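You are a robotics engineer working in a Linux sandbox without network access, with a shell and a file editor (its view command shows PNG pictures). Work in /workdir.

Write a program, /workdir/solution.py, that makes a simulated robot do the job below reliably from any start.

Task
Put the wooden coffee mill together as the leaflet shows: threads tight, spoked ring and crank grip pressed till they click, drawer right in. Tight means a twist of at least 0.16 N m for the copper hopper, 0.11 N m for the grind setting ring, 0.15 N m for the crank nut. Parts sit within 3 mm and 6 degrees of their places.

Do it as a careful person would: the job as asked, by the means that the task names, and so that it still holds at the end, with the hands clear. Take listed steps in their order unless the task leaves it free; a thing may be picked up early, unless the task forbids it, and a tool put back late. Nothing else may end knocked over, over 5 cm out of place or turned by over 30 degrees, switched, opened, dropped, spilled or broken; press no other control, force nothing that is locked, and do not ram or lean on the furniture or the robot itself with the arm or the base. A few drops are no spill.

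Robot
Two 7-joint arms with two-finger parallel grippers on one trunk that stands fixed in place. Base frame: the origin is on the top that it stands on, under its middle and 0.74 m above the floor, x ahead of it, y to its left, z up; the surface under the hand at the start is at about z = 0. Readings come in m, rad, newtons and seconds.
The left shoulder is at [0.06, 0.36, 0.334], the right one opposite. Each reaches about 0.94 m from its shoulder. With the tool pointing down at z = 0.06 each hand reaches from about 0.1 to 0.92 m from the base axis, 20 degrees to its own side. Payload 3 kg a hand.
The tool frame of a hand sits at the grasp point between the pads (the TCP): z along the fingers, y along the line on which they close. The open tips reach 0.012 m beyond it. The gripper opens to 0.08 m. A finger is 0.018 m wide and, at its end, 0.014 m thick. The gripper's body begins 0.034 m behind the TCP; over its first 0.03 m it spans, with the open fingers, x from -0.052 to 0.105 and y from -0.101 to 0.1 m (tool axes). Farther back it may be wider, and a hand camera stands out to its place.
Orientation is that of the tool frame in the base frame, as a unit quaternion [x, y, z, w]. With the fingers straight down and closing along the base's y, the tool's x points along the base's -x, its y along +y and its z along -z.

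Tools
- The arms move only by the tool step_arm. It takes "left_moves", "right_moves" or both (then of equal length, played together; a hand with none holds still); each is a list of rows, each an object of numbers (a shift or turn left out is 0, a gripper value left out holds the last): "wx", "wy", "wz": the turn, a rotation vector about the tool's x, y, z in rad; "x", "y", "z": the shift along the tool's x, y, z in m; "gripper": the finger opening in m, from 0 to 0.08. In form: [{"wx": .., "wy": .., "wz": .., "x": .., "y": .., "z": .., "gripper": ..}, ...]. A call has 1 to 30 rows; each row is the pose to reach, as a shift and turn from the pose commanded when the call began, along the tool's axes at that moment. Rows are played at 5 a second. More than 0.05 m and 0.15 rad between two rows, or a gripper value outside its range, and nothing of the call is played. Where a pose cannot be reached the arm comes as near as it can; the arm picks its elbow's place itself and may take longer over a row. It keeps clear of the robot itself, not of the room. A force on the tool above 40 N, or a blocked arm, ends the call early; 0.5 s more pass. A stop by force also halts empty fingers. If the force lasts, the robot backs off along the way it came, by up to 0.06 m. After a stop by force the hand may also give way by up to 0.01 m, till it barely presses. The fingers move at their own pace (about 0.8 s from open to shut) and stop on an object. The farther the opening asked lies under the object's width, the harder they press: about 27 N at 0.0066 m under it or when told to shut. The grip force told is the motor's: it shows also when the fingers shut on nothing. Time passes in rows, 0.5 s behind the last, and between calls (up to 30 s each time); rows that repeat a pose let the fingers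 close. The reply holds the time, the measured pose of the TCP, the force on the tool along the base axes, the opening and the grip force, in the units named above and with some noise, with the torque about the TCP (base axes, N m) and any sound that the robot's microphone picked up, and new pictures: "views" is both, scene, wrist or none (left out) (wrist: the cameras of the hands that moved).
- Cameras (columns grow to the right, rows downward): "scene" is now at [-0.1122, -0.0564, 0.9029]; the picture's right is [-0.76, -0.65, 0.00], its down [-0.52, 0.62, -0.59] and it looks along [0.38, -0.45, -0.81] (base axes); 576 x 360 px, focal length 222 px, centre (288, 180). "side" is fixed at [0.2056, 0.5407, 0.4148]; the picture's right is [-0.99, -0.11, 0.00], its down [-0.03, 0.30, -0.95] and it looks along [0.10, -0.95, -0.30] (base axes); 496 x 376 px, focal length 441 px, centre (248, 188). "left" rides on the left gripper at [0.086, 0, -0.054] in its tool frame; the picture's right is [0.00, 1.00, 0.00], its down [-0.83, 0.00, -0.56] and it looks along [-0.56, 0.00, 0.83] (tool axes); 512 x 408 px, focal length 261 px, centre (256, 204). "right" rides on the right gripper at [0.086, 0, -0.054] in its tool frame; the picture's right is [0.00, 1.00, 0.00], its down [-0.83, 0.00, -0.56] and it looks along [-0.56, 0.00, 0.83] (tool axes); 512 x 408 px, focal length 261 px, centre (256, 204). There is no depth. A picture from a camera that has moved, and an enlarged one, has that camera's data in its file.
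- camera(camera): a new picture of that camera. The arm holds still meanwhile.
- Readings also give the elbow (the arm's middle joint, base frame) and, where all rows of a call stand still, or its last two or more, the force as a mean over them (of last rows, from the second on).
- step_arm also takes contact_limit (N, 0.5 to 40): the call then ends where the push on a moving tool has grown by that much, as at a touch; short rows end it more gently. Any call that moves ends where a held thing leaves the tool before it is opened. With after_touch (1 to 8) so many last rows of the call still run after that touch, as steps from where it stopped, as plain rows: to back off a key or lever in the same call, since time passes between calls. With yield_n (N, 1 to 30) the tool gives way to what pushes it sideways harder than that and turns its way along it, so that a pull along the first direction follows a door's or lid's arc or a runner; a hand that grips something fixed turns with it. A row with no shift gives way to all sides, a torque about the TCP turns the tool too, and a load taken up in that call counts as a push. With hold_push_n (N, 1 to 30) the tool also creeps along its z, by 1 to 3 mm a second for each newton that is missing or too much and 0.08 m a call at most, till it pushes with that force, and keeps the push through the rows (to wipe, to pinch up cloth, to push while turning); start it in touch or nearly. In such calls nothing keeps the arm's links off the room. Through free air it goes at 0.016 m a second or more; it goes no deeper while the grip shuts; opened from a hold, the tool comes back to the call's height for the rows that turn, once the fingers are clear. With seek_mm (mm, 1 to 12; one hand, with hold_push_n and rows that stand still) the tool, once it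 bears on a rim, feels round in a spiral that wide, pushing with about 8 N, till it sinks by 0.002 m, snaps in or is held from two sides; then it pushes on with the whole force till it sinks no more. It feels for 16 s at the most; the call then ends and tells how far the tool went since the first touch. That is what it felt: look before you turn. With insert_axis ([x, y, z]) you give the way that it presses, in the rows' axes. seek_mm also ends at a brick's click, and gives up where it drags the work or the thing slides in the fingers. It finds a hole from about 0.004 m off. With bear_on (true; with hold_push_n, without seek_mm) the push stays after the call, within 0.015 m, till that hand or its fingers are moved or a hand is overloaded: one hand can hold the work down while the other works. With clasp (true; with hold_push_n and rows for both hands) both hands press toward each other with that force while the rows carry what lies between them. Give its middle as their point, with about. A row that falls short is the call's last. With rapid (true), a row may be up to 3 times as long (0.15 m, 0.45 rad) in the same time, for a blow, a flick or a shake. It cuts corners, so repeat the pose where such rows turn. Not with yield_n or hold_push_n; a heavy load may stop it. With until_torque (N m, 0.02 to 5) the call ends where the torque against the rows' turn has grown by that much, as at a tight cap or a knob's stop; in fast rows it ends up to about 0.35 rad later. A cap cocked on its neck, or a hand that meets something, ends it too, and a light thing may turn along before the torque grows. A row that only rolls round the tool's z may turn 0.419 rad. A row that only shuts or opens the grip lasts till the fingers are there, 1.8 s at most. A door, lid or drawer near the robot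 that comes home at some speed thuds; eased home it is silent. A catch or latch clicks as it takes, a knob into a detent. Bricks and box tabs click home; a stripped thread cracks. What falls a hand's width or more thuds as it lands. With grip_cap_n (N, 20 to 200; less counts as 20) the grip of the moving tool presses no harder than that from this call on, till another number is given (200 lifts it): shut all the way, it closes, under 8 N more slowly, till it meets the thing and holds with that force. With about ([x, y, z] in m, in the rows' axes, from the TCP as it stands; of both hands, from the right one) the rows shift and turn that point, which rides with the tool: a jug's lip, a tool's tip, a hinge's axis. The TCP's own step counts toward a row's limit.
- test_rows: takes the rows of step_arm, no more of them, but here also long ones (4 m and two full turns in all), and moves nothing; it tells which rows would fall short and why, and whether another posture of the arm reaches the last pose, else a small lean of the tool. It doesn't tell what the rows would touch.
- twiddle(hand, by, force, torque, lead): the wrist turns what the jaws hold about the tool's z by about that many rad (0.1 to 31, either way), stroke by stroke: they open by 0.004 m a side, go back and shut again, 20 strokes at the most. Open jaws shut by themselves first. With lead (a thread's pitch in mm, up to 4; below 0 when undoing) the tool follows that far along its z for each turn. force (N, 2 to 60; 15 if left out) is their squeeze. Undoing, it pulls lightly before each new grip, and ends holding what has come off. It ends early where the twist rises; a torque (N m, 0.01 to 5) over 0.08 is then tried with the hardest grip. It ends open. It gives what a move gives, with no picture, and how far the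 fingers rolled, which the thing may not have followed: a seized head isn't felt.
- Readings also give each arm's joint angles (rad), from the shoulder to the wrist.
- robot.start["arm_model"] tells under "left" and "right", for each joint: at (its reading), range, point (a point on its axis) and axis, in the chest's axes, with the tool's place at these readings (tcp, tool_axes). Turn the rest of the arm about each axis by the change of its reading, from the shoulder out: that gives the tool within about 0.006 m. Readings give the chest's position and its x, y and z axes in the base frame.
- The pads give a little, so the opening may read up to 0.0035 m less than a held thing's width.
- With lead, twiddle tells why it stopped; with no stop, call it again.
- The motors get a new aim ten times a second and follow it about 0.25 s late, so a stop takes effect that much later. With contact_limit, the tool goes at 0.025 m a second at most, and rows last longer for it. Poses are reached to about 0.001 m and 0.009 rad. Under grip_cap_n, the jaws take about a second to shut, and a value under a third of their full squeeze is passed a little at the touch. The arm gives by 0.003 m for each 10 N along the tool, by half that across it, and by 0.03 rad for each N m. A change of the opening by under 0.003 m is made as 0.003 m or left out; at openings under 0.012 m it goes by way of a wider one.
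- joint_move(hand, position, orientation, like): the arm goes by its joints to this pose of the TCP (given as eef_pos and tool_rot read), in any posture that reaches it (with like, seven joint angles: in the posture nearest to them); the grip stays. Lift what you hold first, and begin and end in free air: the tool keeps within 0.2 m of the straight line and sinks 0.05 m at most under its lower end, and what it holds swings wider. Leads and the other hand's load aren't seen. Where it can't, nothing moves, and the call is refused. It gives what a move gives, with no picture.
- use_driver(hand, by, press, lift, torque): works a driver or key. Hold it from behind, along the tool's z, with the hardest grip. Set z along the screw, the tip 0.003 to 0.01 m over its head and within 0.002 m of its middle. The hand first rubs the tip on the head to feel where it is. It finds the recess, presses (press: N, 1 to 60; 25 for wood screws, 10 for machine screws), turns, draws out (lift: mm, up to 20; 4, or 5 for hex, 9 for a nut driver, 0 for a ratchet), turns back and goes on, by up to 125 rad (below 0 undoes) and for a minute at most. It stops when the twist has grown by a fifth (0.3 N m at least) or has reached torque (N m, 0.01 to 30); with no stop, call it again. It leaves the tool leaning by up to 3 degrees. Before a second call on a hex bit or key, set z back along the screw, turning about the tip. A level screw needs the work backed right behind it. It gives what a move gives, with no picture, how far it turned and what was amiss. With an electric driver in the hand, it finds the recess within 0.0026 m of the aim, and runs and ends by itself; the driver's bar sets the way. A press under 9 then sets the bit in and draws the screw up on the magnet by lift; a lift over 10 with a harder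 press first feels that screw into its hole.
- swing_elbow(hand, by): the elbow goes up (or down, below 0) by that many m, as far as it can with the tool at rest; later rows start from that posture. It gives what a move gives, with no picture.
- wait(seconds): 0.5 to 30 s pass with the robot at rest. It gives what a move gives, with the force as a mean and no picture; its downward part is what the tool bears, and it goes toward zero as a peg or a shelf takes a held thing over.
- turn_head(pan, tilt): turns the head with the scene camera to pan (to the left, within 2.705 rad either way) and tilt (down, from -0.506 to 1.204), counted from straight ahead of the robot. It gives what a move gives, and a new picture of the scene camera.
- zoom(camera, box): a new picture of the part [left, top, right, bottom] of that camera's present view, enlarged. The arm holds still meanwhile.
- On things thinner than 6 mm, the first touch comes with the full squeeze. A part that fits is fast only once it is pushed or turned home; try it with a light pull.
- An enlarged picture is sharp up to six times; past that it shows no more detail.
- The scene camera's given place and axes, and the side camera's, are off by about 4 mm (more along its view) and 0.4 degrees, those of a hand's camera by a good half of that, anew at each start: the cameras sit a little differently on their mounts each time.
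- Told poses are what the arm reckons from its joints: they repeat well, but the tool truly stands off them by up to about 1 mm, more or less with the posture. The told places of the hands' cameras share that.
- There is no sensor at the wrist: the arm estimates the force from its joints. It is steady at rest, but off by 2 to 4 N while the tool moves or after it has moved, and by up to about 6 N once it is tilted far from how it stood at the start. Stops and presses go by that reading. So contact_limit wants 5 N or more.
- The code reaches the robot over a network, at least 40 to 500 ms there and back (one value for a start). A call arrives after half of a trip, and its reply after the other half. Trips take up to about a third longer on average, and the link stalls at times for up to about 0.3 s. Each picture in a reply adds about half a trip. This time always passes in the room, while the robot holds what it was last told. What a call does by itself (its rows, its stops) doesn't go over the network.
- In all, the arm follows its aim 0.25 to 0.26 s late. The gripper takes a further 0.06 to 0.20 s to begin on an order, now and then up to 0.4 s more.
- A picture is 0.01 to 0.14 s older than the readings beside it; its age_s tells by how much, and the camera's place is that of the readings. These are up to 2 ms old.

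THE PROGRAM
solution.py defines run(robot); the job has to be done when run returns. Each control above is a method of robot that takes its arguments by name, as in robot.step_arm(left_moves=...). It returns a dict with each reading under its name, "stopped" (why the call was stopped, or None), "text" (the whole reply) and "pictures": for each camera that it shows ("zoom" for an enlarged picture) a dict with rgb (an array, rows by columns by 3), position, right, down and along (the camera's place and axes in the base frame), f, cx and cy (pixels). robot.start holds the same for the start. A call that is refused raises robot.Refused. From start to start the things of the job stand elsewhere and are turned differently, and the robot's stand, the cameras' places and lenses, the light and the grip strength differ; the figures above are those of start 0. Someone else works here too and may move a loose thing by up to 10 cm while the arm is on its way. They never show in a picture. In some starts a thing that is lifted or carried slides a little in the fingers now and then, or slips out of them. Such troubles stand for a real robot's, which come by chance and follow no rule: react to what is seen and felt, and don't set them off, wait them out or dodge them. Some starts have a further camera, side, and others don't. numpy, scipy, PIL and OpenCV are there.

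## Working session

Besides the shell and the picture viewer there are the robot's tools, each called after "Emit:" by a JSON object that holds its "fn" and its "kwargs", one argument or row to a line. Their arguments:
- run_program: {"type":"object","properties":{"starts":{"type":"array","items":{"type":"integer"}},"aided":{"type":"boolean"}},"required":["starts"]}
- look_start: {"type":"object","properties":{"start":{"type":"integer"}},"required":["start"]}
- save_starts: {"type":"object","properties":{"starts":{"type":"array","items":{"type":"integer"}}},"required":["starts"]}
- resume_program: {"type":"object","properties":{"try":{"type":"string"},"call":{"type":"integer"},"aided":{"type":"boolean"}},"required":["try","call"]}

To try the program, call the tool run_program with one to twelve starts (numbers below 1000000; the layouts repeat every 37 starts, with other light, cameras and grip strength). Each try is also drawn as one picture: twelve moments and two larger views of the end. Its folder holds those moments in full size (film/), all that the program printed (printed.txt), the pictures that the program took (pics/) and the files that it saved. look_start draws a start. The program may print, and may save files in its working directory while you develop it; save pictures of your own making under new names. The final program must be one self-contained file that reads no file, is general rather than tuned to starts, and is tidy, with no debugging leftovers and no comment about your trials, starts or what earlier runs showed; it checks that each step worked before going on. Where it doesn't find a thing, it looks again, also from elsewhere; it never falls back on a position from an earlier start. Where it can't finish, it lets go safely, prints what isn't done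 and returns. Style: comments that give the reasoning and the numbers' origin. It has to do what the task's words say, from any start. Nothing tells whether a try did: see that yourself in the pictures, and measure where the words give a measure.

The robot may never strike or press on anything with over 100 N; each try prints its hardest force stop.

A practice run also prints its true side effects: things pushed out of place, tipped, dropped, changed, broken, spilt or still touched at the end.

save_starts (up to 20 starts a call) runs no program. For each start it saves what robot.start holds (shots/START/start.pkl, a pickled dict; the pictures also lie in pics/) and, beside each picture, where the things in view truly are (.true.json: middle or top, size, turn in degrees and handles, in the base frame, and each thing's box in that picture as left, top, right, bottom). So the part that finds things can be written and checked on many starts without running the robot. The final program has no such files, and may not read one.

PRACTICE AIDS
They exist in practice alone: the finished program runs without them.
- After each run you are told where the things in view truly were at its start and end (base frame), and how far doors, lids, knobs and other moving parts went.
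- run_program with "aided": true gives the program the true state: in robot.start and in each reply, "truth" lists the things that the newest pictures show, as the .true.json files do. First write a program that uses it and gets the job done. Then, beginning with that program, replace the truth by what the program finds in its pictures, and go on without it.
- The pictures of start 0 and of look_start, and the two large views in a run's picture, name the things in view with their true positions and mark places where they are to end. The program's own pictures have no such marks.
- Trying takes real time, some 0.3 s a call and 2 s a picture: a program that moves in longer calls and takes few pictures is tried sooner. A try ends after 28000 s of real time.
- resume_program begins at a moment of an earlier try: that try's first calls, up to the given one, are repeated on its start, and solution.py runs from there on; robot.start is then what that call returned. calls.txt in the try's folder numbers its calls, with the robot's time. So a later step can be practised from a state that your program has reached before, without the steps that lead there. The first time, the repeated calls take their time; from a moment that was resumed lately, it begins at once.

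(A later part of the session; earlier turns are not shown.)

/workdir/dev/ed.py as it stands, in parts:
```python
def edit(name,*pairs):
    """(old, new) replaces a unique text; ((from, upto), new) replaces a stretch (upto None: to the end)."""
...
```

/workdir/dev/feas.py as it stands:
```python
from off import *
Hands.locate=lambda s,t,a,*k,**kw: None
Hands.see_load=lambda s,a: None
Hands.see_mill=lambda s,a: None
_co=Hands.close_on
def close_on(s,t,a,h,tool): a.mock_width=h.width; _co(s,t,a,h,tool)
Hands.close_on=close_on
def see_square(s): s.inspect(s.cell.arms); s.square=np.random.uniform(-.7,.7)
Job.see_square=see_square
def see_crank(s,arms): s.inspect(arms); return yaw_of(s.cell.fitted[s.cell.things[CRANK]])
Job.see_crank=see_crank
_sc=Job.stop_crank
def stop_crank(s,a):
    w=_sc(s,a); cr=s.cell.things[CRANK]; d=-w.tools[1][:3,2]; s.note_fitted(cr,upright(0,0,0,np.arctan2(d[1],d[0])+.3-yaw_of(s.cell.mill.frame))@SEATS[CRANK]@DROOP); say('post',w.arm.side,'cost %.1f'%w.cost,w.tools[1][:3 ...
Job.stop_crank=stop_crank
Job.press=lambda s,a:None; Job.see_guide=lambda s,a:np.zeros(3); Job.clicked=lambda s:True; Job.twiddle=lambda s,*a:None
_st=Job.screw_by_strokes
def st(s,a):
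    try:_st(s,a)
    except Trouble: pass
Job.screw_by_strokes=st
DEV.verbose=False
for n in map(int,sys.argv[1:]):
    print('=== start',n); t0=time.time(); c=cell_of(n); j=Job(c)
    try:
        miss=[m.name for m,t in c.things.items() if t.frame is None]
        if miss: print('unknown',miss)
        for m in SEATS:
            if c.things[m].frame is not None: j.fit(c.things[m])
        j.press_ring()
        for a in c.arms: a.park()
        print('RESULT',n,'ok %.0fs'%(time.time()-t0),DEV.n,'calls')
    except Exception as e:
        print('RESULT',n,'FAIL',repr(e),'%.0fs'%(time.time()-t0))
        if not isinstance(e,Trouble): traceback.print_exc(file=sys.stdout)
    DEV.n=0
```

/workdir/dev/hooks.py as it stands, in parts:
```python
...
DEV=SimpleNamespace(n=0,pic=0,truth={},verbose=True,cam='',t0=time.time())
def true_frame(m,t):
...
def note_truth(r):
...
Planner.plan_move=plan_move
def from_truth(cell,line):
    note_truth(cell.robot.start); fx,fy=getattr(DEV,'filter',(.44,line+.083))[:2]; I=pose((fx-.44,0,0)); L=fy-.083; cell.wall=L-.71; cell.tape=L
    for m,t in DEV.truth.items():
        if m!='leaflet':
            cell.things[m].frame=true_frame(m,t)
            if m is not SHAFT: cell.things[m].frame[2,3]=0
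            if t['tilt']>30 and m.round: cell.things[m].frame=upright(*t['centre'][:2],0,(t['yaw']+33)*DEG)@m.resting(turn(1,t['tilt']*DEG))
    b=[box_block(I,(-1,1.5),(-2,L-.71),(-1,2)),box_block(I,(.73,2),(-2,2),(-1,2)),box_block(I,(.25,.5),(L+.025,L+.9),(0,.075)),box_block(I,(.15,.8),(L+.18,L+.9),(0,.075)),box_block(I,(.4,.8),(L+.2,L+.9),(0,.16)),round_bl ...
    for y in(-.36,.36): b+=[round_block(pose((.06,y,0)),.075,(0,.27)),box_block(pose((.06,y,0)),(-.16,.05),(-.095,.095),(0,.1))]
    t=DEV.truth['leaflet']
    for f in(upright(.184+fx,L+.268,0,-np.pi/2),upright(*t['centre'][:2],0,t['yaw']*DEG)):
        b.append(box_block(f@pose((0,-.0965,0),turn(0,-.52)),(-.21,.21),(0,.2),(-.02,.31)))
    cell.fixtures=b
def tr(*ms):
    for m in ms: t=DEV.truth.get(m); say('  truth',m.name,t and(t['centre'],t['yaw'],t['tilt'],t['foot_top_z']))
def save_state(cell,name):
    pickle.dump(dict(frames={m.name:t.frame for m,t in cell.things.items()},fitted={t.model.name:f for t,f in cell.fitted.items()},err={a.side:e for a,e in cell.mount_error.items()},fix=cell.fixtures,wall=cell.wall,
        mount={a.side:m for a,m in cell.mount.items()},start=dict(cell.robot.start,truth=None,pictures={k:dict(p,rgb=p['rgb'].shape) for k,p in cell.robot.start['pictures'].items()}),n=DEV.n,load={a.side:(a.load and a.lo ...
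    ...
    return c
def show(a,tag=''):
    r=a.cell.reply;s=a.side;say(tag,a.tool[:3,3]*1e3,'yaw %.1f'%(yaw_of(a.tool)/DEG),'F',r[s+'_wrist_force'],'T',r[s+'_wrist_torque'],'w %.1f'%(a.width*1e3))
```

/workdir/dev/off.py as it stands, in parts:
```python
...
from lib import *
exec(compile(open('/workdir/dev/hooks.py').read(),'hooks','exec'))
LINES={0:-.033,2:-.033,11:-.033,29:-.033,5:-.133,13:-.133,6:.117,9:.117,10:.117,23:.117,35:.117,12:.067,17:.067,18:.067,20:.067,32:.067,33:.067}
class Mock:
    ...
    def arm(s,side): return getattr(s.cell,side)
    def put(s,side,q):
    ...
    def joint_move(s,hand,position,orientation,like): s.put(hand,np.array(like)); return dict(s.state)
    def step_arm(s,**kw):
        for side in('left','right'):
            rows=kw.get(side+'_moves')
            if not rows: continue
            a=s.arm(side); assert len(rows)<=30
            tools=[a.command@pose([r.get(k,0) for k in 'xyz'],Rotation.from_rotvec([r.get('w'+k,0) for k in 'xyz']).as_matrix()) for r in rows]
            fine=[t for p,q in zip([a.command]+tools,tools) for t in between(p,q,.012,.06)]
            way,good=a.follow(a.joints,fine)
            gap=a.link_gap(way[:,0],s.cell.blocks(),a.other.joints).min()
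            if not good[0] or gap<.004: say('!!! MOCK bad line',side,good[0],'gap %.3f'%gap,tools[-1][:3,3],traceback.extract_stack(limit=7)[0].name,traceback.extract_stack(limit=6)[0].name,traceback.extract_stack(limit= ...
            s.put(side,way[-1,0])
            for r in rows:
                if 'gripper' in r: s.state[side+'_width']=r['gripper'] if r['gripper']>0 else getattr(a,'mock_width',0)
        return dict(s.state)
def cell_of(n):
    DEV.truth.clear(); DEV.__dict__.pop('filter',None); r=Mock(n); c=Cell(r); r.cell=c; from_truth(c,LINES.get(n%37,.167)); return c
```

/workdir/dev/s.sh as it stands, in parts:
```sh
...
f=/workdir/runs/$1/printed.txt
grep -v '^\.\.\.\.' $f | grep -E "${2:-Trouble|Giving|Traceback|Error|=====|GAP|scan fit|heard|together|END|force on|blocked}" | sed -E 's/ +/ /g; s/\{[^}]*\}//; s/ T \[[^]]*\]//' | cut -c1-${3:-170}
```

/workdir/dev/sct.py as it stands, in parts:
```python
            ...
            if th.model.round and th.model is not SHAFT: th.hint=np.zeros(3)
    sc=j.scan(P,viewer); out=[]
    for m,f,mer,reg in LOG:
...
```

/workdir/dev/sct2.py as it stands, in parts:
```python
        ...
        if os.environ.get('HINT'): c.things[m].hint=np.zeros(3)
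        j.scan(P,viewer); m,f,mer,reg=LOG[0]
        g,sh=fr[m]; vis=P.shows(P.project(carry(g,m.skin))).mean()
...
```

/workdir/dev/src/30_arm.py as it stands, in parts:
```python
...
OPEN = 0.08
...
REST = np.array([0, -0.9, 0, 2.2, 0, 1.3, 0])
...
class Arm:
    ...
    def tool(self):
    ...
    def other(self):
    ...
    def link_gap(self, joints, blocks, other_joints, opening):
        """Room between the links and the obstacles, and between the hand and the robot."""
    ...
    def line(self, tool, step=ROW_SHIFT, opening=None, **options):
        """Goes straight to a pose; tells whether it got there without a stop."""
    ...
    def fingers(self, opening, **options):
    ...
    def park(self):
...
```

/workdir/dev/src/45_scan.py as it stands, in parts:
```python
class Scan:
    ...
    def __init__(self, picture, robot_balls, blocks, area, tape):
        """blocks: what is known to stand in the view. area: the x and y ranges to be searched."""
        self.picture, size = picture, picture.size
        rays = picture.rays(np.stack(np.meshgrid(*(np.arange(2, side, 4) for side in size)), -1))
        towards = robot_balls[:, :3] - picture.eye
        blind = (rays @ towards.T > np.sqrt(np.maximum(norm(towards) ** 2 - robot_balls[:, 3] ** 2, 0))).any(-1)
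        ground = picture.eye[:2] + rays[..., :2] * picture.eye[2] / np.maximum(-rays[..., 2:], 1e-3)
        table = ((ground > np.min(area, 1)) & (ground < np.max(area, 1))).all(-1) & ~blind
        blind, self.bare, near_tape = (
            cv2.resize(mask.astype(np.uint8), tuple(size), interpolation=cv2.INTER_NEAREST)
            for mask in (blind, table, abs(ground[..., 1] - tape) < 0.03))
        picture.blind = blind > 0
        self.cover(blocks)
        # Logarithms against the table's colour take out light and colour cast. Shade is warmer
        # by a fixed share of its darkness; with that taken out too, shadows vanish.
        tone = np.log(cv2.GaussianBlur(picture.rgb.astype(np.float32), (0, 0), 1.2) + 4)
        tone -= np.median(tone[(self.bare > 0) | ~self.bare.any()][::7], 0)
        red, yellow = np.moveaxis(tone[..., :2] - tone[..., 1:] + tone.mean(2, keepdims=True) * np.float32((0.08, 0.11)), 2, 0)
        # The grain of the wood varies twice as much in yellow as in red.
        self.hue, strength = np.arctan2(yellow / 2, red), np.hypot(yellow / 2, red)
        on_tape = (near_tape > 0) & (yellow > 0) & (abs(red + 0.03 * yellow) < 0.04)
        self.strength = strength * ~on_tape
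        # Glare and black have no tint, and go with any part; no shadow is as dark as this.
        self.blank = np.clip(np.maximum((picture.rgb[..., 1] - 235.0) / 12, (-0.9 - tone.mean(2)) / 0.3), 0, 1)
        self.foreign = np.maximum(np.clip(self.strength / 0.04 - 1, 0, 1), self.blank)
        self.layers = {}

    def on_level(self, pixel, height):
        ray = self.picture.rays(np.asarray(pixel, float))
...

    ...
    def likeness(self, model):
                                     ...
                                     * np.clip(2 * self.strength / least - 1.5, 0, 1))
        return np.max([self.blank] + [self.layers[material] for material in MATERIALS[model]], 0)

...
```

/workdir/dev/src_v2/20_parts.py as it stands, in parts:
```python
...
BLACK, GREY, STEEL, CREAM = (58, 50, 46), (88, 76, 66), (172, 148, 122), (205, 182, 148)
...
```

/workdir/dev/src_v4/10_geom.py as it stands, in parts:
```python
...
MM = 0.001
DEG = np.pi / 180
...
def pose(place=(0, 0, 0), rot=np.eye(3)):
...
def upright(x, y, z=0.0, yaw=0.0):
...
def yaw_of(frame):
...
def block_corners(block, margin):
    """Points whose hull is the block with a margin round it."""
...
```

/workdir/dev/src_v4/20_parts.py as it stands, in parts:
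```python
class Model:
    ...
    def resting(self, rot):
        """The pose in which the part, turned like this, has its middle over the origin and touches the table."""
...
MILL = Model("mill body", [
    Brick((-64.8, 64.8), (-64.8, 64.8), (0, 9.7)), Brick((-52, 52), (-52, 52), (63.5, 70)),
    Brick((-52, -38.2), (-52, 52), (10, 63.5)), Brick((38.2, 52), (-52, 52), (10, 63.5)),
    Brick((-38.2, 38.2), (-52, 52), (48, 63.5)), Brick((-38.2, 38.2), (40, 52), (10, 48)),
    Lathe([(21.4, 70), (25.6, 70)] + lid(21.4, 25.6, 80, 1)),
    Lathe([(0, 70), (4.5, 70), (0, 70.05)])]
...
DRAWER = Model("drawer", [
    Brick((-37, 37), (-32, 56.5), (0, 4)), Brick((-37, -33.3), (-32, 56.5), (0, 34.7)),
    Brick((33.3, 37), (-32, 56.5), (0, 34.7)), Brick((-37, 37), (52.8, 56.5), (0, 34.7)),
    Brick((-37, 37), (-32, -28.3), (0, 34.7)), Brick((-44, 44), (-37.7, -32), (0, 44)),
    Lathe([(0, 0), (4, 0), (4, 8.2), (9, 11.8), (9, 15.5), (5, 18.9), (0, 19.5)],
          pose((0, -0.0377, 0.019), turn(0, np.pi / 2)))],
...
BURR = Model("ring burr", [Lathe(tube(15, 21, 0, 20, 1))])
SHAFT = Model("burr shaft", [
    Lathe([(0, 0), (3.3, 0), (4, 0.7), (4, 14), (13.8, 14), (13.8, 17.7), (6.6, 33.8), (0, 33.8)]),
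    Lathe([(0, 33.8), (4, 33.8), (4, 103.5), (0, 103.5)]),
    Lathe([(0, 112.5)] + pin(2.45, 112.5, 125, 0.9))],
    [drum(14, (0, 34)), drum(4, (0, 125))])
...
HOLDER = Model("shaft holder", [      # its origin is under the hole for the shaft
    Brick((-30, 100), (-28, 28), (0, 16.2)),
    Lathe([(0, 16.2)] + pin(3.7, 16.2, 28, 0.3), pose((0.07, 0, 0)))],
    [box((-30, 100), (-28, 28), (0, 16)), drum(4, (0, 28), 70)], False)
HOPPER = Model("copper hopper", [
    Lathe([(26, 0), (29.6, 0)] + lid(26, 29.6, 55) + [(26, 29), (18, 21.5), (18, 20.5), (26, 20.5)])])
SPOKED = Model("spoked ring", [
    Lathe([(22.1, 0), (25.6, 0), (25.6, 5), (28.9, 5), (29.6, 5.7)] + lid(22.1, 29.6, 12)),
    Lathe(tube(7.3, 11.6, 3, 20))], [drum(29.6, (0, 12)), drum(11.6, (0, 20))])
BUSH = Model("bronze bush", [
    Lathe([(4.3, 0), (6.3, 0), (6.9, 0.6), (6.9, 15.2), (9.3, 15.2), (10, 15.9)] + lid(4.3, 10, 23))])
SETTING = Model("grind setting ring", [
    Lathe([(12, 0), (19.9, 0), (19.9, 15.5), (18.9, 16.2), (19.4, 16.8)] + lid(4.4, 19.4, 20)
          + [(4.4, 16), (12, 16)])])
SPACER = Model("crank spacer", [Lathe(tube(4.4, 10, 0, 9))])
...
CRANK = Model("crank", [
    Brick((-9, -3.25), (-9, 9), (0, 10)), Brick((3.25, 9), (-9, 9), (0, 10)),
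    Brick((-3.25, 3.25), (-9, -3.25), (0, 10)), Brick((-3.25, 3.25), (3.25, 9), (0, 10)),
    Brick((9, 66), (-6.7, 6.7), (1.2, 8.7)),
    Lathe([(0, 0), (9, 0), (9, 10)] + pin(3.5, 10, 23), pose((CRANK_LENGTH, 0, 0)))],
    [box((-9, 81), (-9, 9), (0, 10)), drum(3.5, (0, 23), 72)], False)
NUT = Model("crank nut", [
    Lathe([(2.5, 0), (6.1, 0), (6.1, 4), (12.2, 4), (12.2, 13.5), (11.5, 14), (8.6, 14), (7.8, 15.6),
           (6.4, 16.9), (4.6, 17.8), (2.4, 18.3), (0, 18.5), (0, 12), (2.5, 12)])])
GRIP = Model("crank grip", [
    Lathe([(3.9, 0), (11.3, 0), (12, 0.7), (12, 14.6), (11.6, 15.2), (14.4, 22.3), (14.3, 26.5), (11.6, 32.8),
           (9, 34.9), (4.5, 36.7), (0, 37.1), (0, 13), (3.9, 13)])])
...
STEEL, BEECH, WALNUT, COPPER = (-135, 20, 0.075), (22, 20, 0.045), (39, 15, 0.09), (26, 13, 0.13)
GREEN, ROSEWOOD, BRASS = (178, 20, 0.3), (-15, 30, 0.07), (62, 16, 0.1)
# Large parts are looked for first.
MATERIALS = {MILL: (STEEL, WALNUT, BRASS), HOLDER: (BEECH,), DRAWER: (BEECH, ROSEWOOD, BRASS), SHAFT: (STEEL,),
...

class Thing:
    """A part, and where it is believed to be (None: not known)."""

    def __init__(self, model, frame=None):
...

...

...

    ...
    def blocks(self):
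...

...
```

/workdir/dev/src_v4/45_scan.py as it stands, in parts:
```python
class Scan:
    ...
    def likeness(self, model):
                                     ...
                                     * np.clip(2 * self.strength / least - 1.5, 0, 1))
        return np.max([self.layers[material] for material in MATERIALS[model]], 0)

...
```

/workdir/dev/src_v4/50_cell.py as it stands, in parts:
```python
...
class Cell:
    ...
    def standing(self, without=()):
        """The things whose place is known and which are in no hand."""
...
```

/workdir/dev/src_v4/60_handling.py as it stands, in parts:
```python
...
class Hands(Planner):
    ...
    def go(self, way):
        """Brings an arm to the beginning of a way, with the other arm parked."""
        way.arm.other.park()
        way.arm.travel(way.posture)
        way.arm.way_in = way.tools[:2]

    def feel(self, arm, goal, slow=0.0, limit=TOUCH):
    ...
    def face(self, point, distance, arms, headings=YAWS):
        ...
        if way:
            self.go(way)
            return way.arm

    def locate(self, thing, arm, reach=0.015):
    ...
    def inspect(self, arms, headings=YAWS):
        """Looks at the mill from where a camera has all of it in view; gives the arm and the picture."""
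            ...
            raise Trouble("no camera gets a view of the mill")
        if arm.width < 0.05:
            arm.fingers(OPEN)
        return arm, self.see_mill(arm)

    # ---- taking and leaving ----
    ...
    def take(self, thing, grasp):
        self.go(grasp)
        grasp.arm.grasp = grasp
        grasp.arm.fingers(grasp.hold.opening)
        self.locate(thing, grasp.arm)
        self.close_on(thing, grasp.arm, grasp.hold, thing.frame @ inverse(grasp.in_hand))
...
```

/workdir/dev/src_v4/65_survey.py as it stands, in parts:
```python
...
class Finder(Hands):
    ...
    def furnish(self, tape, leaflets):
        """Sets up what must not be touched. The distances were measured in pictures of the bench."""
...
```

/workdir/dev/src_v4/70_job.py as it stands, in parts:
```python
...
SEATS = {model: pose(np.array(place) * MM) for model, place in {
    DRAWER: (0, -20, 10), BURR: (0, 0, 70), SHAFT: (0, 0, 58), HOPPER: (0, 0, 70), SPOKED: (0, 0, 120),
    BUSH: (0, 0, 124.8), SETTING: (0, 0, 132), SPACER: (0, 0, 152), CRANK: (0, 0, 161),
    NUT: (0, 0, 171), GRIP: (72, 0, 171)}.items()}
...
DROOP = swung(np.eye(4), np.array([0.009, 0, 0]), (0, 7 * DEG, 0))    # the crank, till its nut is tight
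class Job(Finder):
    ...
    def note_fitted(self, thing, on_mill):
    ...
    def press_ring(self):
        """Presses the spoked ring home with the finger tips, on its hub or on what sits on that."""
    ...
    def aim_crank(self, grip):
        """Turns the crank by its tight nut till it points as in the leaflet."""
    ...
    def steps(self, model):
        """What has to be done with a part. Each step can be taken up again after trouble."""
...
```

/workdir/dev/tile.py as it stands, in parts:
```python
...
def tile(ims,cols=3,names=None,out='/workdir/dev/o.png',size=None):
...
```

View /workdir/dev/o.png

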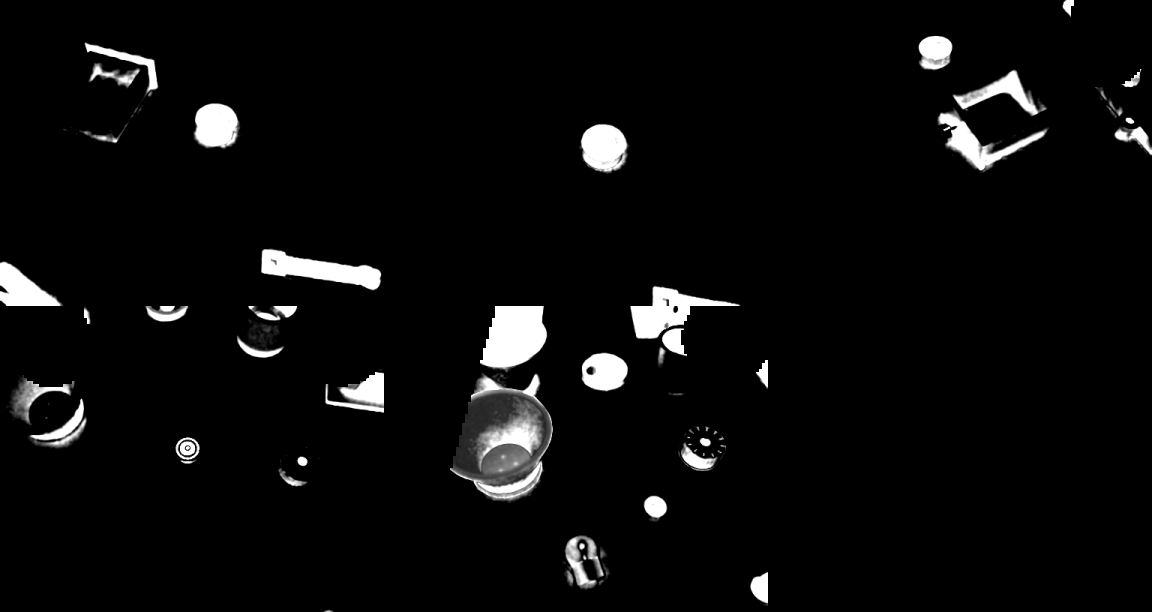

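```bash
cd /workdir; python3 - <<'E'
import sys; sys.path.insert(0,'dev'); from ed import edit
edit('45_scan.py',
(('        # Glare and black have no tint','    def on_level'),'''        # Glare and black show no tint; only the shade right under a thing is as dark.
        self.layers = {GLARE: np.clip((picture.rgb[..., 1] - 235.0) / 12, 0, 1),
                       BLACK: np.clip((-0.9 - tone.mean(2)) / 0.3, 0, 1) * (strength < 0.25)}
        self.foreign = np.maximum(np.clip(self.strength / 0.04 - 1, 0, 1), self.layers[GLARE])

'''),
('return np.max([self.blank] + [self.layers[material] for material in MATERIALS[model]], 0)','return np.max([self.layers[material] for material in MATERIALS[model]], 0)'))
edit('20_parts.py',
(('# Large parts are looked for first.','\n\nclass Thing'),'''GLARE, BLACK = "glare", "black"
# Large parts are looked for first.
MATERIALS = {MILL: (STEEL, WALNUT, BRASS, GLARE), HOLDER: (BEECH,), DRAWER: (BEECH, ROSEWOOD, BRASS),
             SHAFT: (STEEL, GLARE, BLACK), HOPPER: (COPPER, GLARE), SPOKED: (STEEL,), CRANK: (STEEL, GLARE),
             BURR: (STEEL, GLARE, BLACK), SETTING: (GREEN,), GRIP: (ROSEWOOD, GLARE), NUT: (BRASS, GLARE),
             BUSH: (COPPER, GLARE), SPACER: (STEEL, GLARE)}
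'''))
E
cd dev; python3 t12.py; sed -i 's/sc=j.scan(P,viewer); out/sc=j.search_in(P,viewer); out/' sct.py; sed -i 's/j.scan(P,viewer); m,f/j.search_in(P,viewer); m,f/' sct2.py; ls ../runs | grep 033 | tr '\n' ' '; (ONLY=mosaic timeout 280 python3 sct.py 13 16 20 22 23 > /tmp/a.txt 2>&1 &  ONLY=mosaic timeout 280 python3 sct.py 24 26 36 5 > /tmp/b.txt 2>&1; wait); cat /tmp/a.txt /tmp/b.txt | cut -c1-200
```

```text
/workdir/runs/037_start5/fit006.pkl ring burr [ 0.154 -0.452  0.   ] merit 0.78 region 0.62
/workdir/runs/037_start5/fit032.pkl ring burr [ 0.154 -0.452  0.   ] merit 0.79 region 0.66
/workdir/runs/037_start5/fit016.pkl ring burr [ 0.158 -0.451  0.   ] merit 0.87 region 0.81
/workdir/runs/037_start7/fit010.pkl crank nut [0.27 0.1  0.  ] merit 0.74 region 0.54
/workdir/runs/037_start5/fit013.pkl crank spacer [ 0.271 -0.198  0.   ] merit 0.81 region 0.73
033_start0 033_start1 033_start11 033_start13 033_start16 033_start20 033_start22 033_start23 033_start24 033_start26 033_start36 033_start5 Traceback (most recent call last):
  File "/workdir/dev/sct.py", line 9, in <module>
    for n,name,c,j,P,viewer,fr in pictures(map(int,sys.argv[1:]),only):
                                  ~~~~~~~~^^^^^^^^^^^^^^^^^^^^^^^^^^^^
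  File "/workdir/dev/pics.py", line 7, in pictures
    run=f'033_start{n}'; c,j=fresh(n); w=shot(run,'whole'); c.reply=dict(c.reply,**w['reply']); j.see_room(Picture(w,told_camera(w)))
                                         ~~~~^^^^^^^^^^^^^
  File "/workdir/dev/sv.py", line 3, in shot
    def shot(run,name): return pickle.load(open(glob.glob(f'/workdir/runs/{run}/{name}*.pkl')[0],'rb'))
                                                ~~~~~~~~~~~~~~~~~~~~~~~~~~~~~~~~~~~~~~~~~~~~~^^^
IndexError: list index out of range
24 mosaic 54s 87 90 86 82 83 88 83 88 84 83 80 77
26 mosaic 45s 91 91 80 89 81 79 80 88 WRONG-grip:81(r72,d5) 87 85 81
36 mosaic 26s 94 91 drawe:68(r65) 92 83 90 77 86 79 91 76 81
```

```bash
cd /workdir/dev; (ONLY=mosaic timeout 280 python3 sct.py 16 20 22 23 > /tmp/a.txt 2>&1 &  ONLY=mosaic timeout 280 python3 sct.py 0 1 11 > /tmp/b.txt 2>&1; wait); cat /tmp/a.txt /tmp/b.txt | cut -c1-200;  (timeout 250 python3 sct2.py 16 20 22 23 > /tmp/a.txt 2>&1 &  timeout 250 python3 sct2.py 0 1 11 24 26 36 > /tmp/b.txt 2>&1; wait); cat /tmp/a.txt /tmp/b.txt | grep -E 'WRONG|MISS|:|Error' | cut -c1-200; cat /tmp/a.txt /tmp/b.txt | wc -l
```

```text
16 mosaic 46s 88 88 85 86 84 75 77 87 75 87 WRONG-bush:61(r52,d10) 78
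20 mosaic 38s 89 90 91 80 82 burr:74(r64) 89 84 93 83 81
22 mosaic 26s 87 89 81 89 83 83 80 85 83 83 89 81
23 mosaic 20s 86 91 87 84 89 79 87 grip:73(r62) 81 81 86
0 mosaic 31s 82 86 89 87 85 88 83 86 86 bush:67(r51) 81
1 mosaic 47s 88 91 drawe:59(r38) 92 83 84 76 89 78 92 88 81
16 hand1r 4s body:64(r40) MISS-holde 86 85 78 84
Traceback (most recent call last):
AttributeError: 'Mock' object has no attribute 'zoom'
Traceback (most recent call last):
AttributeError: 'Mock' object has no attribute 'zoom'
39
```

```bash
cd /workdir; grep -v '^\.\.\.\.' runs/037_start20/printed.txt | sed -E 's/ +/ /g; s/\{[^}]*\}//; s/ T \[[^]]*\]//' | cut -c1-190 | awk '/===== put_on burr shaft/{p=1} p' | head -50
```

```text
[242] ===== put_on burr shaft t 594 real 888
[242] plan burr shaft left cost 2.0+0.6 w8 pitch 0 in way [] uses [('l', 0.6), ('r', 0.7)] 1.9s
[245] fit045 burr shaft at [ 370.78 -361.91 3.5 ] yaw -98.6 tilt 0.6 share 0.78 ERR [3.1 1.5] along -2.4 side l
[252] fit046 in hand moved [-4.89 0.16 1.32] [-0.08 -3.04 0. ] [0.65, 0.74, 0.75, 0.68]
[253] fit047 mill at [ 407.03 -213.4 -1.18] yaw -71.7 tilt 0.0 share 0.90 ERR [3. 1.6] along -3.2 side l
[255] step_arm l  [ 407.3 -214.2 172.9] F [0.0, 2.2, 1.3] w 7.7 | stopped in row 8 (left hand): touch
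[256] step_arm l  [ 406.5 -214.2 172.9] F [-0.1, 2.7, 1.6] w 7.7 | stopped in row 7 (left hand): touch
[258] step_arm l  [ 406.4 -213.9 172.8] F [-0.1, 2.3, 2.2] w 7.7 | stopped in row 8 (left hand): touch
[259] step_arm l  [ 406.2 -214. 172.7] F [0.2, 2.3, 2.6] w 7.7 | stopped in row 7 (left hand): touch
[261] fit048 in hand moved [ 0.37 -0.15 -0.25] [0.09 0.13 0.01] [0.75, 0.77, 0.7, 0.76]
[262] fit049 mill at [ 407.23 -213.36 -0.9 ] yaw -71.6 tilt 0.0 share 0.88 ERR [3.2 1.6] along -3.4 side l
[264] step_arm l  [ 405.6 -214. 172.7] F [1.2, 1.9, 1.3] w 7.7 | stopped in row 7 (left hand): touch
[265] step_arm l  [ 405.5 -214.1 172.7] F [1.5, 1.6, 1.5] w 7.7 | stopped in row 7 (left hand): touch
[267] step_arm l  [ 407. -214.1 172.9] F [1.4, 0.9, 1.1] w 7.7 | stopped in row 8 (left hand): touch
[268] step_arm l  [ 406.9 -214.3 172.8] F [2.0, 1.0, 1.4] w 7.7 | stopped in row 7 (left hand): touch
[270] step_arm l  [ 406.5 -213.9 172.9] F [1.6, 0.6, 0.3] w 7.7 | stopped in row 9 (left hand): touch
[271] step_arm l  [ 406.5 -214.2 172.8] F [1.6, 0.9, 0.7] w 7.7 | stopped in row 7 (left hand): touch
[273] fit050 in hand moved [-0.08 0.02 -0.24] [-0.01 -0.21 0. ] [0.72, 0.73, 0.75, 0.62]
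[274] fit051 mill at [ 407.01 -213.38 -1. ] yaw -71.7 tilt 0.0 share 0.90 ERR [3. 1.6] along -3.2 side l
[276] step_arm l  [ 406.3 -213.9 172.6] F [-0.4, 0.6, 2.6] w 7.7 | stopped in row 6 (left hand): touch
[277] step_arm l  [ 405.3 -214.2 172.6] F [0.0, 0.3, 2.5] w 7.7 | stopped in row 7 (left hand): touch
[279] step_arm l  [ 406.8 -214.5 172.9] F [0.9, 0.8, 3.3] w 7.7 | stopped in row 9 (left hand): touch
[280] step_arm l  [ 406.7 -214.7 172.9] F [1.1, 1.0, 3.8] w 7.7 | stopped in row 7 (left hand): touch
[282] step_arm l  [ 406.9 -213.1 173. ] F [1.0, 0.3, 3.6] w 7.7 | stopped in row 8 (left hand): touch
[283] step_arm l  [ 406.6 -213.2 172.9] F [1.8, 1.7, 3.6] w 7.7 | stopped in row 7 (left hand): touch
[285] step_arm l  [ 403.8 -214.2 165.8] F [-0.4, 1.7, 2.5] w 7.7 | stopped in row 18 (left hand): touch
[286] step_arm l  [ 404. -214.4 165.8] F [-0.2, 2.6, 2.4] w 7.7 | stopped in row 7 (left hand): touch
[288] step_arm l  [ 407.7 -214.1 165.8] F [0.0, 2.3, 2.3] w 7.7 | stopped in row 9 (left hand): touch
[289] step_arm l  [ 407.5 -213.7 165.8] F [0.5, 2.1, 2.6] w 7.7 | stopped in row 7 (left hand): touch
[291] fit052 in hand moved [-5.09 0.13 0.08] [-0.1 -3.07 -0.01] [0.6, 0.77, 0.76, 0.66]
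[292] fit053 mill at [ 407.14 -213.12 -1.06] yaw -71.6 tilt 0.0 share 0.88 ERR [3.1 1.9] along -3.4 side l
[294] step_arm l  [ 406.7 -213.2 172.9] F [-0.5, 0.2, 3.4] w 7.7 | stopped in row 7 (left hand): touch
[295] step_arm l  [ 406.6 -213.3 172.9] F [-0.4, 0.3, 2.8] w 7.7 | stopped in row 7 (left hand): touch
[297] step_arm l  [ 405.5 -213.8 172.7] F [0.8, 1.1, 2.4] w 7.7 | stopped in row 9 (left hand): touch
[298] step_arm l  [ 405.3 -214.2 172.6] F [0.1, 0.6, 2.6] w 7.7 | stopped in row 7 (left hand): touch
[300] step_arm l  [ 407.5 -212.9 173.2] F [-0.3, 0.1, 2.8] w 7.7 | stopped in row 8 (left hand): touch
[301] step_arm l  [ 407.4 -213. 173.1] F [-0.5, -0.1, 2.9] w 7.7 | stopped in row 7 (left hand): touch
[303] step_arm l  [ 405.4 -213. 172.6] F [1.2, -0.3, 3.0] w 7.7 | stopped in row 9 (left hand): touch
[304] step_arm l  [ 405.2 -213.2 172.5] F [1.3, 0.0, 3.1] w 7.7 | stopped in row 7 (left hand): touch
[306] step_arm l  [ 407.6 -213.8 172.9] F [0.4, -0.1, 1.4] w 7.7 | stopped in row 8 (left hand): touch
[307] step_arm l  [ 407.5 -213.3 172.9] F [0.8, -0.6, 1.3] w 7.7 | stopped in row 7 (left hand): touch
[309] fit054 in hand moved [ 0.34 -0.03 -0.14] [ 0.01 0.16 -0. ] [0.73, 0.75, 0.77, 0.63]
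[310] fit055 mill at [ 407.3 -213.15 -1.02] yaw -71.7 tilt 0.0 share 0.89 ERR [3.3 1.8] along -3.5 side l
[312] step_arm l  [ 406. -213.8 172.5] F [0.9, 1.8, 0.8] w 7.7 | stopped in row 6 (left hand): touch
[313] step_arm l  [ 405.9 -214.2 172.4] F [1.0, 2.3, 0.9] w 7.7 | stopped in row 7 (left hand): touch
[315] step_arm l  [ 403.1 -214. 165.5] F [1.0, 2.0, 1.4] w 7.7 | stopped in row 16 (left hand): touch
[316] step_arm l  [ 403.1 -214.1 165.5] F [0.9, 2.0, 1.4] w 7.7 | stopped in row 7 (left hand): touch
[318] step_arm l  [ 409.1 -213.6 165.8] F [-0.9, 2.1, 1.1] w 7.7 | stopped in row 9 (left hand): touch
[319] step_arm l  [ 409.1 -213.5 165.7] F [-1.2, 1.8, 1.7] w 7.7 | stopped in row 7 (left hand): touch
[321] fit056 in hand moved [-10.31 0.02 2.2 ] [ 0.04 -6.13 0.02] [0.61, 0.73, 0.67, 0.7]
```

```bash
cd /workdir/dev; python3 - <<'E'
s=open('hooks.py').read()
a=s.index('def from_truth'); b=s.index('def tr(*ms)')
s=s[:a]+s[b:]
a=s.index('def save_state'); b=s.index('def show(a')
s=s[:a]+s[b:]
open('hooks.py','w').write(s)
s=open('off.py').read()
s=s.replace("gap=a.link_gap(way[:,0],s.cell.blocks(),a.other.joints).min()","gap=a.link_gap(way[:,0],s.cell.blocks(),a.other.joints,a.width).min()")
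s=s.replace("    def step_arm(s,**kw):","    def wait(s,seconds): return dict(s.state)\n    def step_arm(s,**kw):")
s=s[:s.index('def cell_of')]+'''EXTRA={8:{BUSH:(.385,-.239,0,0)}}
def cell_of(n,seed=0):
    DEV.truth.clear(); DEV.__dict__.pop('filter',None); r=Mock(n); c=Cell(r); r.cell=c; j=Job(c); note_truth(r.start)
    rng=np.random.default_rng(seed+n)
    fx,fy=getattr(DEV,'filter',(.44,LINES.get(n,.167)+.083))[:2]; tape=fy-.083
    for m,t in DEV.truth.items():
        if m=='leaflet': continue
        th=c.things[m]; th.frame=true_frame(m,t)
        if m is not SHAFT: th.frame[2,3]=0
        if t['tilt']>30 and m.round: th.frame=upright(*t['centre'][:2],0,(t['yaw']+rng.choice((-90,90)))*DEG)@m.resting(m.on_side)
    if n==8: c.things[BUSH].frame=upright(.385,-.239)
    if n==13: c.things[HOLDER].frame=upright(*c.things[SHAFT].frame[:2,3],0,-np.pi/2)
    if n==30: c.things[NUT].frame=upright(.2,-.1)
    t=DEV.truth.get('leaflet') or dict(centre=(.622,-.396),yaw=-90)
    if t['centre'][1]>tape: t=dict(centre=(.622,tape-.27),yaw=-90)
    j.furnish(tape,[upright(t['centre'][0]-.094,t['centre'][1],0,(t['yaw']+90)*DEG),upright(fx+.09,tape+.268)])
    for a in c.arms: r.put(a.side,REST); a.command=a.tool
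    c.reply=dict(r.state); 
    for a in c.arms: a.command=a.tool
    return c,j
'''
open('off.py','w').write(s)
open('feas.py','w').write('''from off import *
Hands.locate=lambda s,t,a,*k,**kw: None
Hands.see_load=lambda s,a: None
Hands.see_mill=lambda s,a: None
_co=Hands.close_on
def close_on(s,t,a,h,tool): a.mock_width=h.width; _co(s,t,a,h,tool)
Hands.close_on=close_on
def see_square(s): s.inspect(s.cell.arms); s.square=np.random.uniform(-.7,.7)
Job.see_square=see_square
def see_crank(s,*a):
    s.inspect(s.cell.arms); cr=s.cell.things[CRANK]; y=yaw_of(s.cell.fitted[cr]); s.note_fitted(cr,upright(0,0,0,y)@SEATS[CRANK]); return y
Job.see_crank=see_crank
def see_gap(s,t,a,axis,reach):
    if t.model is not CRANK: s.note_fitted(t,pose(SEATS[t.model][:3,3],s.cell.fitted[t][:3,:3]))
    return 0
Job.see_gap=see_gap
_sc=Job.stop_crank
def stop_crank(s,a):
    _sc(s,a); cr=s.cell.things[CRANK]; d=-a.other.tool[:3,2]; s.note_fitted(cr,upright(0,0,0,np.arctan2(d[1],d[0])+.3-yaw_of(s.cell.mill.frame))@SEATS[CRANK]@DROOP)
Job.stop_crank=stop_crank
Job.press=lambda s,a:None; Job.see_guide=lambda s,a:np.zeros(3); Job.clicked=lambda s:True; Job.twiddle=lambda s,*a:None
_st=Job.screw_by_strokes
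def st(s,a):
    try:_st(s,a)
    except Trouble: pass
Job.screw_by_strokes=st
DEV.verbose=False
def whole(c,j,models=SEATS):
    for m in models:
        for step in j.steps(m): step(c.things[m])
    if GRIP in models: j.aim_crank(c.things[GRIP]); j.press_ring()
    for a in c.arms: a.park()
if __name__=='__main__':
  for n in map(int,sys.argv[1:]):
    print('=== start',n); t0=time.time(); np.random.seed(n); c,j=cell_of(n,int(os.environ.get('SEED',0)))
    try:
        miss=[m.name for m,t in c.things.items() if t.frame is None]
        if miss: print('unknown',miss)
        whole(c,j)
        print('RESULT',n,'ok %.0fs'%(time.time()-t0),DEV.n,'calls',flush=True)
    except Exception as e:
        print('RESULT',n,'FAIL',repr(e),'%.0fs'%(time.time()-t0),flush=True)
        if not isinstance(e,Trouble): traceback.print_exc(file=sys.stdout)
    DEV.n=0
''')
E
cd ..; python3 - <<'E'
import sys; sys.path.insert(0,'dev'); from ed import edit
edit('60_handling.py',
('''        """Brings an arm to the beginning of a way, with the other arm parked."""
        way.arm.other.park()
''','''        """Brings an arm to the beginning of a way, with the other arm parked."""
        way.arm.other.park()
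        if way.arm.load is None and abs(way.arm.width - way.opening) > 3 * MM:
            way.arm.fingers(way.opening)
'''),
('''        grasp.arm.grasp = grasp
        grasp.arm.fingers(grasp.hold.opening)
''','''        grasp.arm.grasp = grasp
'''),
('''        if arm.width < 0.05:
            arm.fingers(OPEN)
''',''))
edit('65_survey.py',('''                if arm:
                    arm.fingers(OPEN)
''','''                if arm:
'''))
edit('70_job.py',
('''        self.go(way)
        arm.fingers(0)
''','''        self.go(way)
'''),
('''                self.go(way)
                arm.fingers(hold.opening)
''','''                self.go(way)
'''),
('''        self.go(way)
        arm.fingers(opening)
''','''        self.go(way)
'''))
E
cd dev; (timeout 560 python3 feas.py 13 0 5 > /tmp/a.txt 2>&1 & timeout 560 python3 feas.py 7 20 26 > /tmp/b.txt 2>&1; wait); grep -hE 'RESULT|MOCK|Error|unknown' /tmp/a.txt /tmp/b.txt | cut -c1-200
```

```text
[20] !!! MOCK bad line right False gap -0.003 [ 0.35 -0.38  0.12] rise line <genexpr>
[21] !!! MOCK bad line right False gap -0.002 [ 0.35 -0.38  0.12] face go fingers
[29] !!! MOCK bad line right False gap 0.046 [ 0.29 -0.42  0.12] rise line <genexpr>
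RESULT 13 FAIL Trouble('no hand can take the crank nut to its place') 31s
RESULT 0 FAIL Trouble('no hand can take the drawer to its place') 2s
[15] !!! MOCK bad line right False gap 0.004 [ 0.35 -0.43  0.12] rise line <genexpr>
RESULT 5 FAIL Trouble('no hand can take the crank to its place') 17s
RESULT 7 ok 28s 339 calls
RESULT 20 FAIL Trouble('no hand can take the drawer to its place') 7s
RESULT 26 FAIL Trouble('no hand can take the crank grip to its place') 95s
```

```bash
cd /workdir/dev; for n in 13 0 5; do awk "/=== start $n\$/{p=1} p{print} /RESULT $n /{p=0}" /tmp/a.txt | tail -6 | cut -c1-190; done; for n in 20 26; do awk "/=== start $n\$/{p=1} p{print} /RESULT $n /{p=0}" /tmp/b.txt | tail -6 | cut -c1-190; done; python3 - <<'E'
from off import *
ims=[]
for n in (13,0,5,20,26):
    c,j=cell_of(n); im=np.full((500,520,3),255,np.uint8)
    px=lambda p:(int((0.2-p[1])*500*0.9+20),int((0.8-p[0])*500*.9+60))
    for b,col in [(b,(180,180,180)) for b in c.fixtures if b[1][2]<.5]+[(b,(0,0,255)) for t in c.standing() for b in t.blocks]:
        pts=np.array([px(p) for p in block_corners(b,0)]); cv2.polylines(im,[cv2.convexHull(pts)],True,col,1)
    for t in c.standing(): cv2.putText(im,t.model.name.split()[-1][:5],px(t.middle),0,.35,(0,0,0))
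    cv2.line(im,px((0,c.wall)),px((.8,c.wall)),(255,0,0)); cv2.circle(im,px((.065,-.354)),int(.098*450),(0,160,0))
    cv2.putText(im,str(n),(5,20),0,.7,(0,0,0)); ims.append(im[60:470])
tile(ims,3)
E
```

```text
[196] plan crank None uses [('r', 0.8), ('r', 0.7), ('r', 1.4)] 0.3s
[196]   move crank left cost 3.0+1.6 w7 pitch 0 in way [] [ 0.29 -0.33] -> [ 0.44 -0.24] 2.2s
[210] plan crank right cost 2.0+0.7 w18 pitch 20 in way [] uses [('r', 0.9), ('r', 0.7)] 0.1s
[226] plan crank nut None uses [('r', 0.3)] 0.1s
[226]   move crank nut None [ 0.13 -0.45] -> None 0.4s
RESULT 13 FAIL Trouble('no hand can take the crank nut to its place') 31s
=== start 0
[0] plan drawer None uses [('l', 6.6), ('l', 6.7), ('l', 6.3)] 1.6s
[0]   move drawer None [ 0.18 -0.48] -> None 0.2s
RESULT 0 FAIL Trouble('no hand can take the drawer to its place') 2s
[153] plan bronze bush right cost 2.8+0.8 w20 pitch 20 in way [] uses [('r', 0.8), ('r', 1.3)] 0.4s
[168] plan grind setting ring right cost 3.8+1.2 w40 pitch 0 in way [] uses [('r', 1.2)] 0.7s
[185] plan crank spacer right cost 2.7+1.2 w20 pitch 20 in way [] uses [('r', 1.2)] 0.4s
[200] plan crank None uses [('r', 0.6), ('r', 0.9), ('r', 1.2)] 0.5s
[200]   move crank None [ 0.24 -0.33] -> None 0.4s
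RESULT 5 FAIL Trouble('no hand can take the crank to its place') 17s
=== start 20
[9] plan drawer None uses [('l', 4.3), ('l', 5.4), ('l', 4.2)] 1.3s
[9]   move drawer None [ 0.23 -0.49] -> None 0.4s
RESULT 20 FAIL Trouble('no hand can take the drawer to its place') 7s
[359]   move crank grip right cost 2.4+0.4 w37 pitch 0 in way [] [0.3  0.01] -> [0.29 0.01] 6.4s
[369] plan crank grip None uses [('r', 0.5), ('l', 1.1)] 0.2s
[369]   move crank grip right cost 2.4+0.4 w37 pitch 0 in way [] [0.3  0.01] -> [0.29 0.01] 6.8s
[379] plan crank grip None uses [('r', 0.5), ('l', 1.1)] 0.2s
[379]   move crank grip right cost 2.4+0.4 w37 pitch 0 in way [] [0.3  0.01] -> [0.29 0.01] 7.1s
RESULT 26 FAIL Trouble('no hand can take the crank grip to its place') 95s
```

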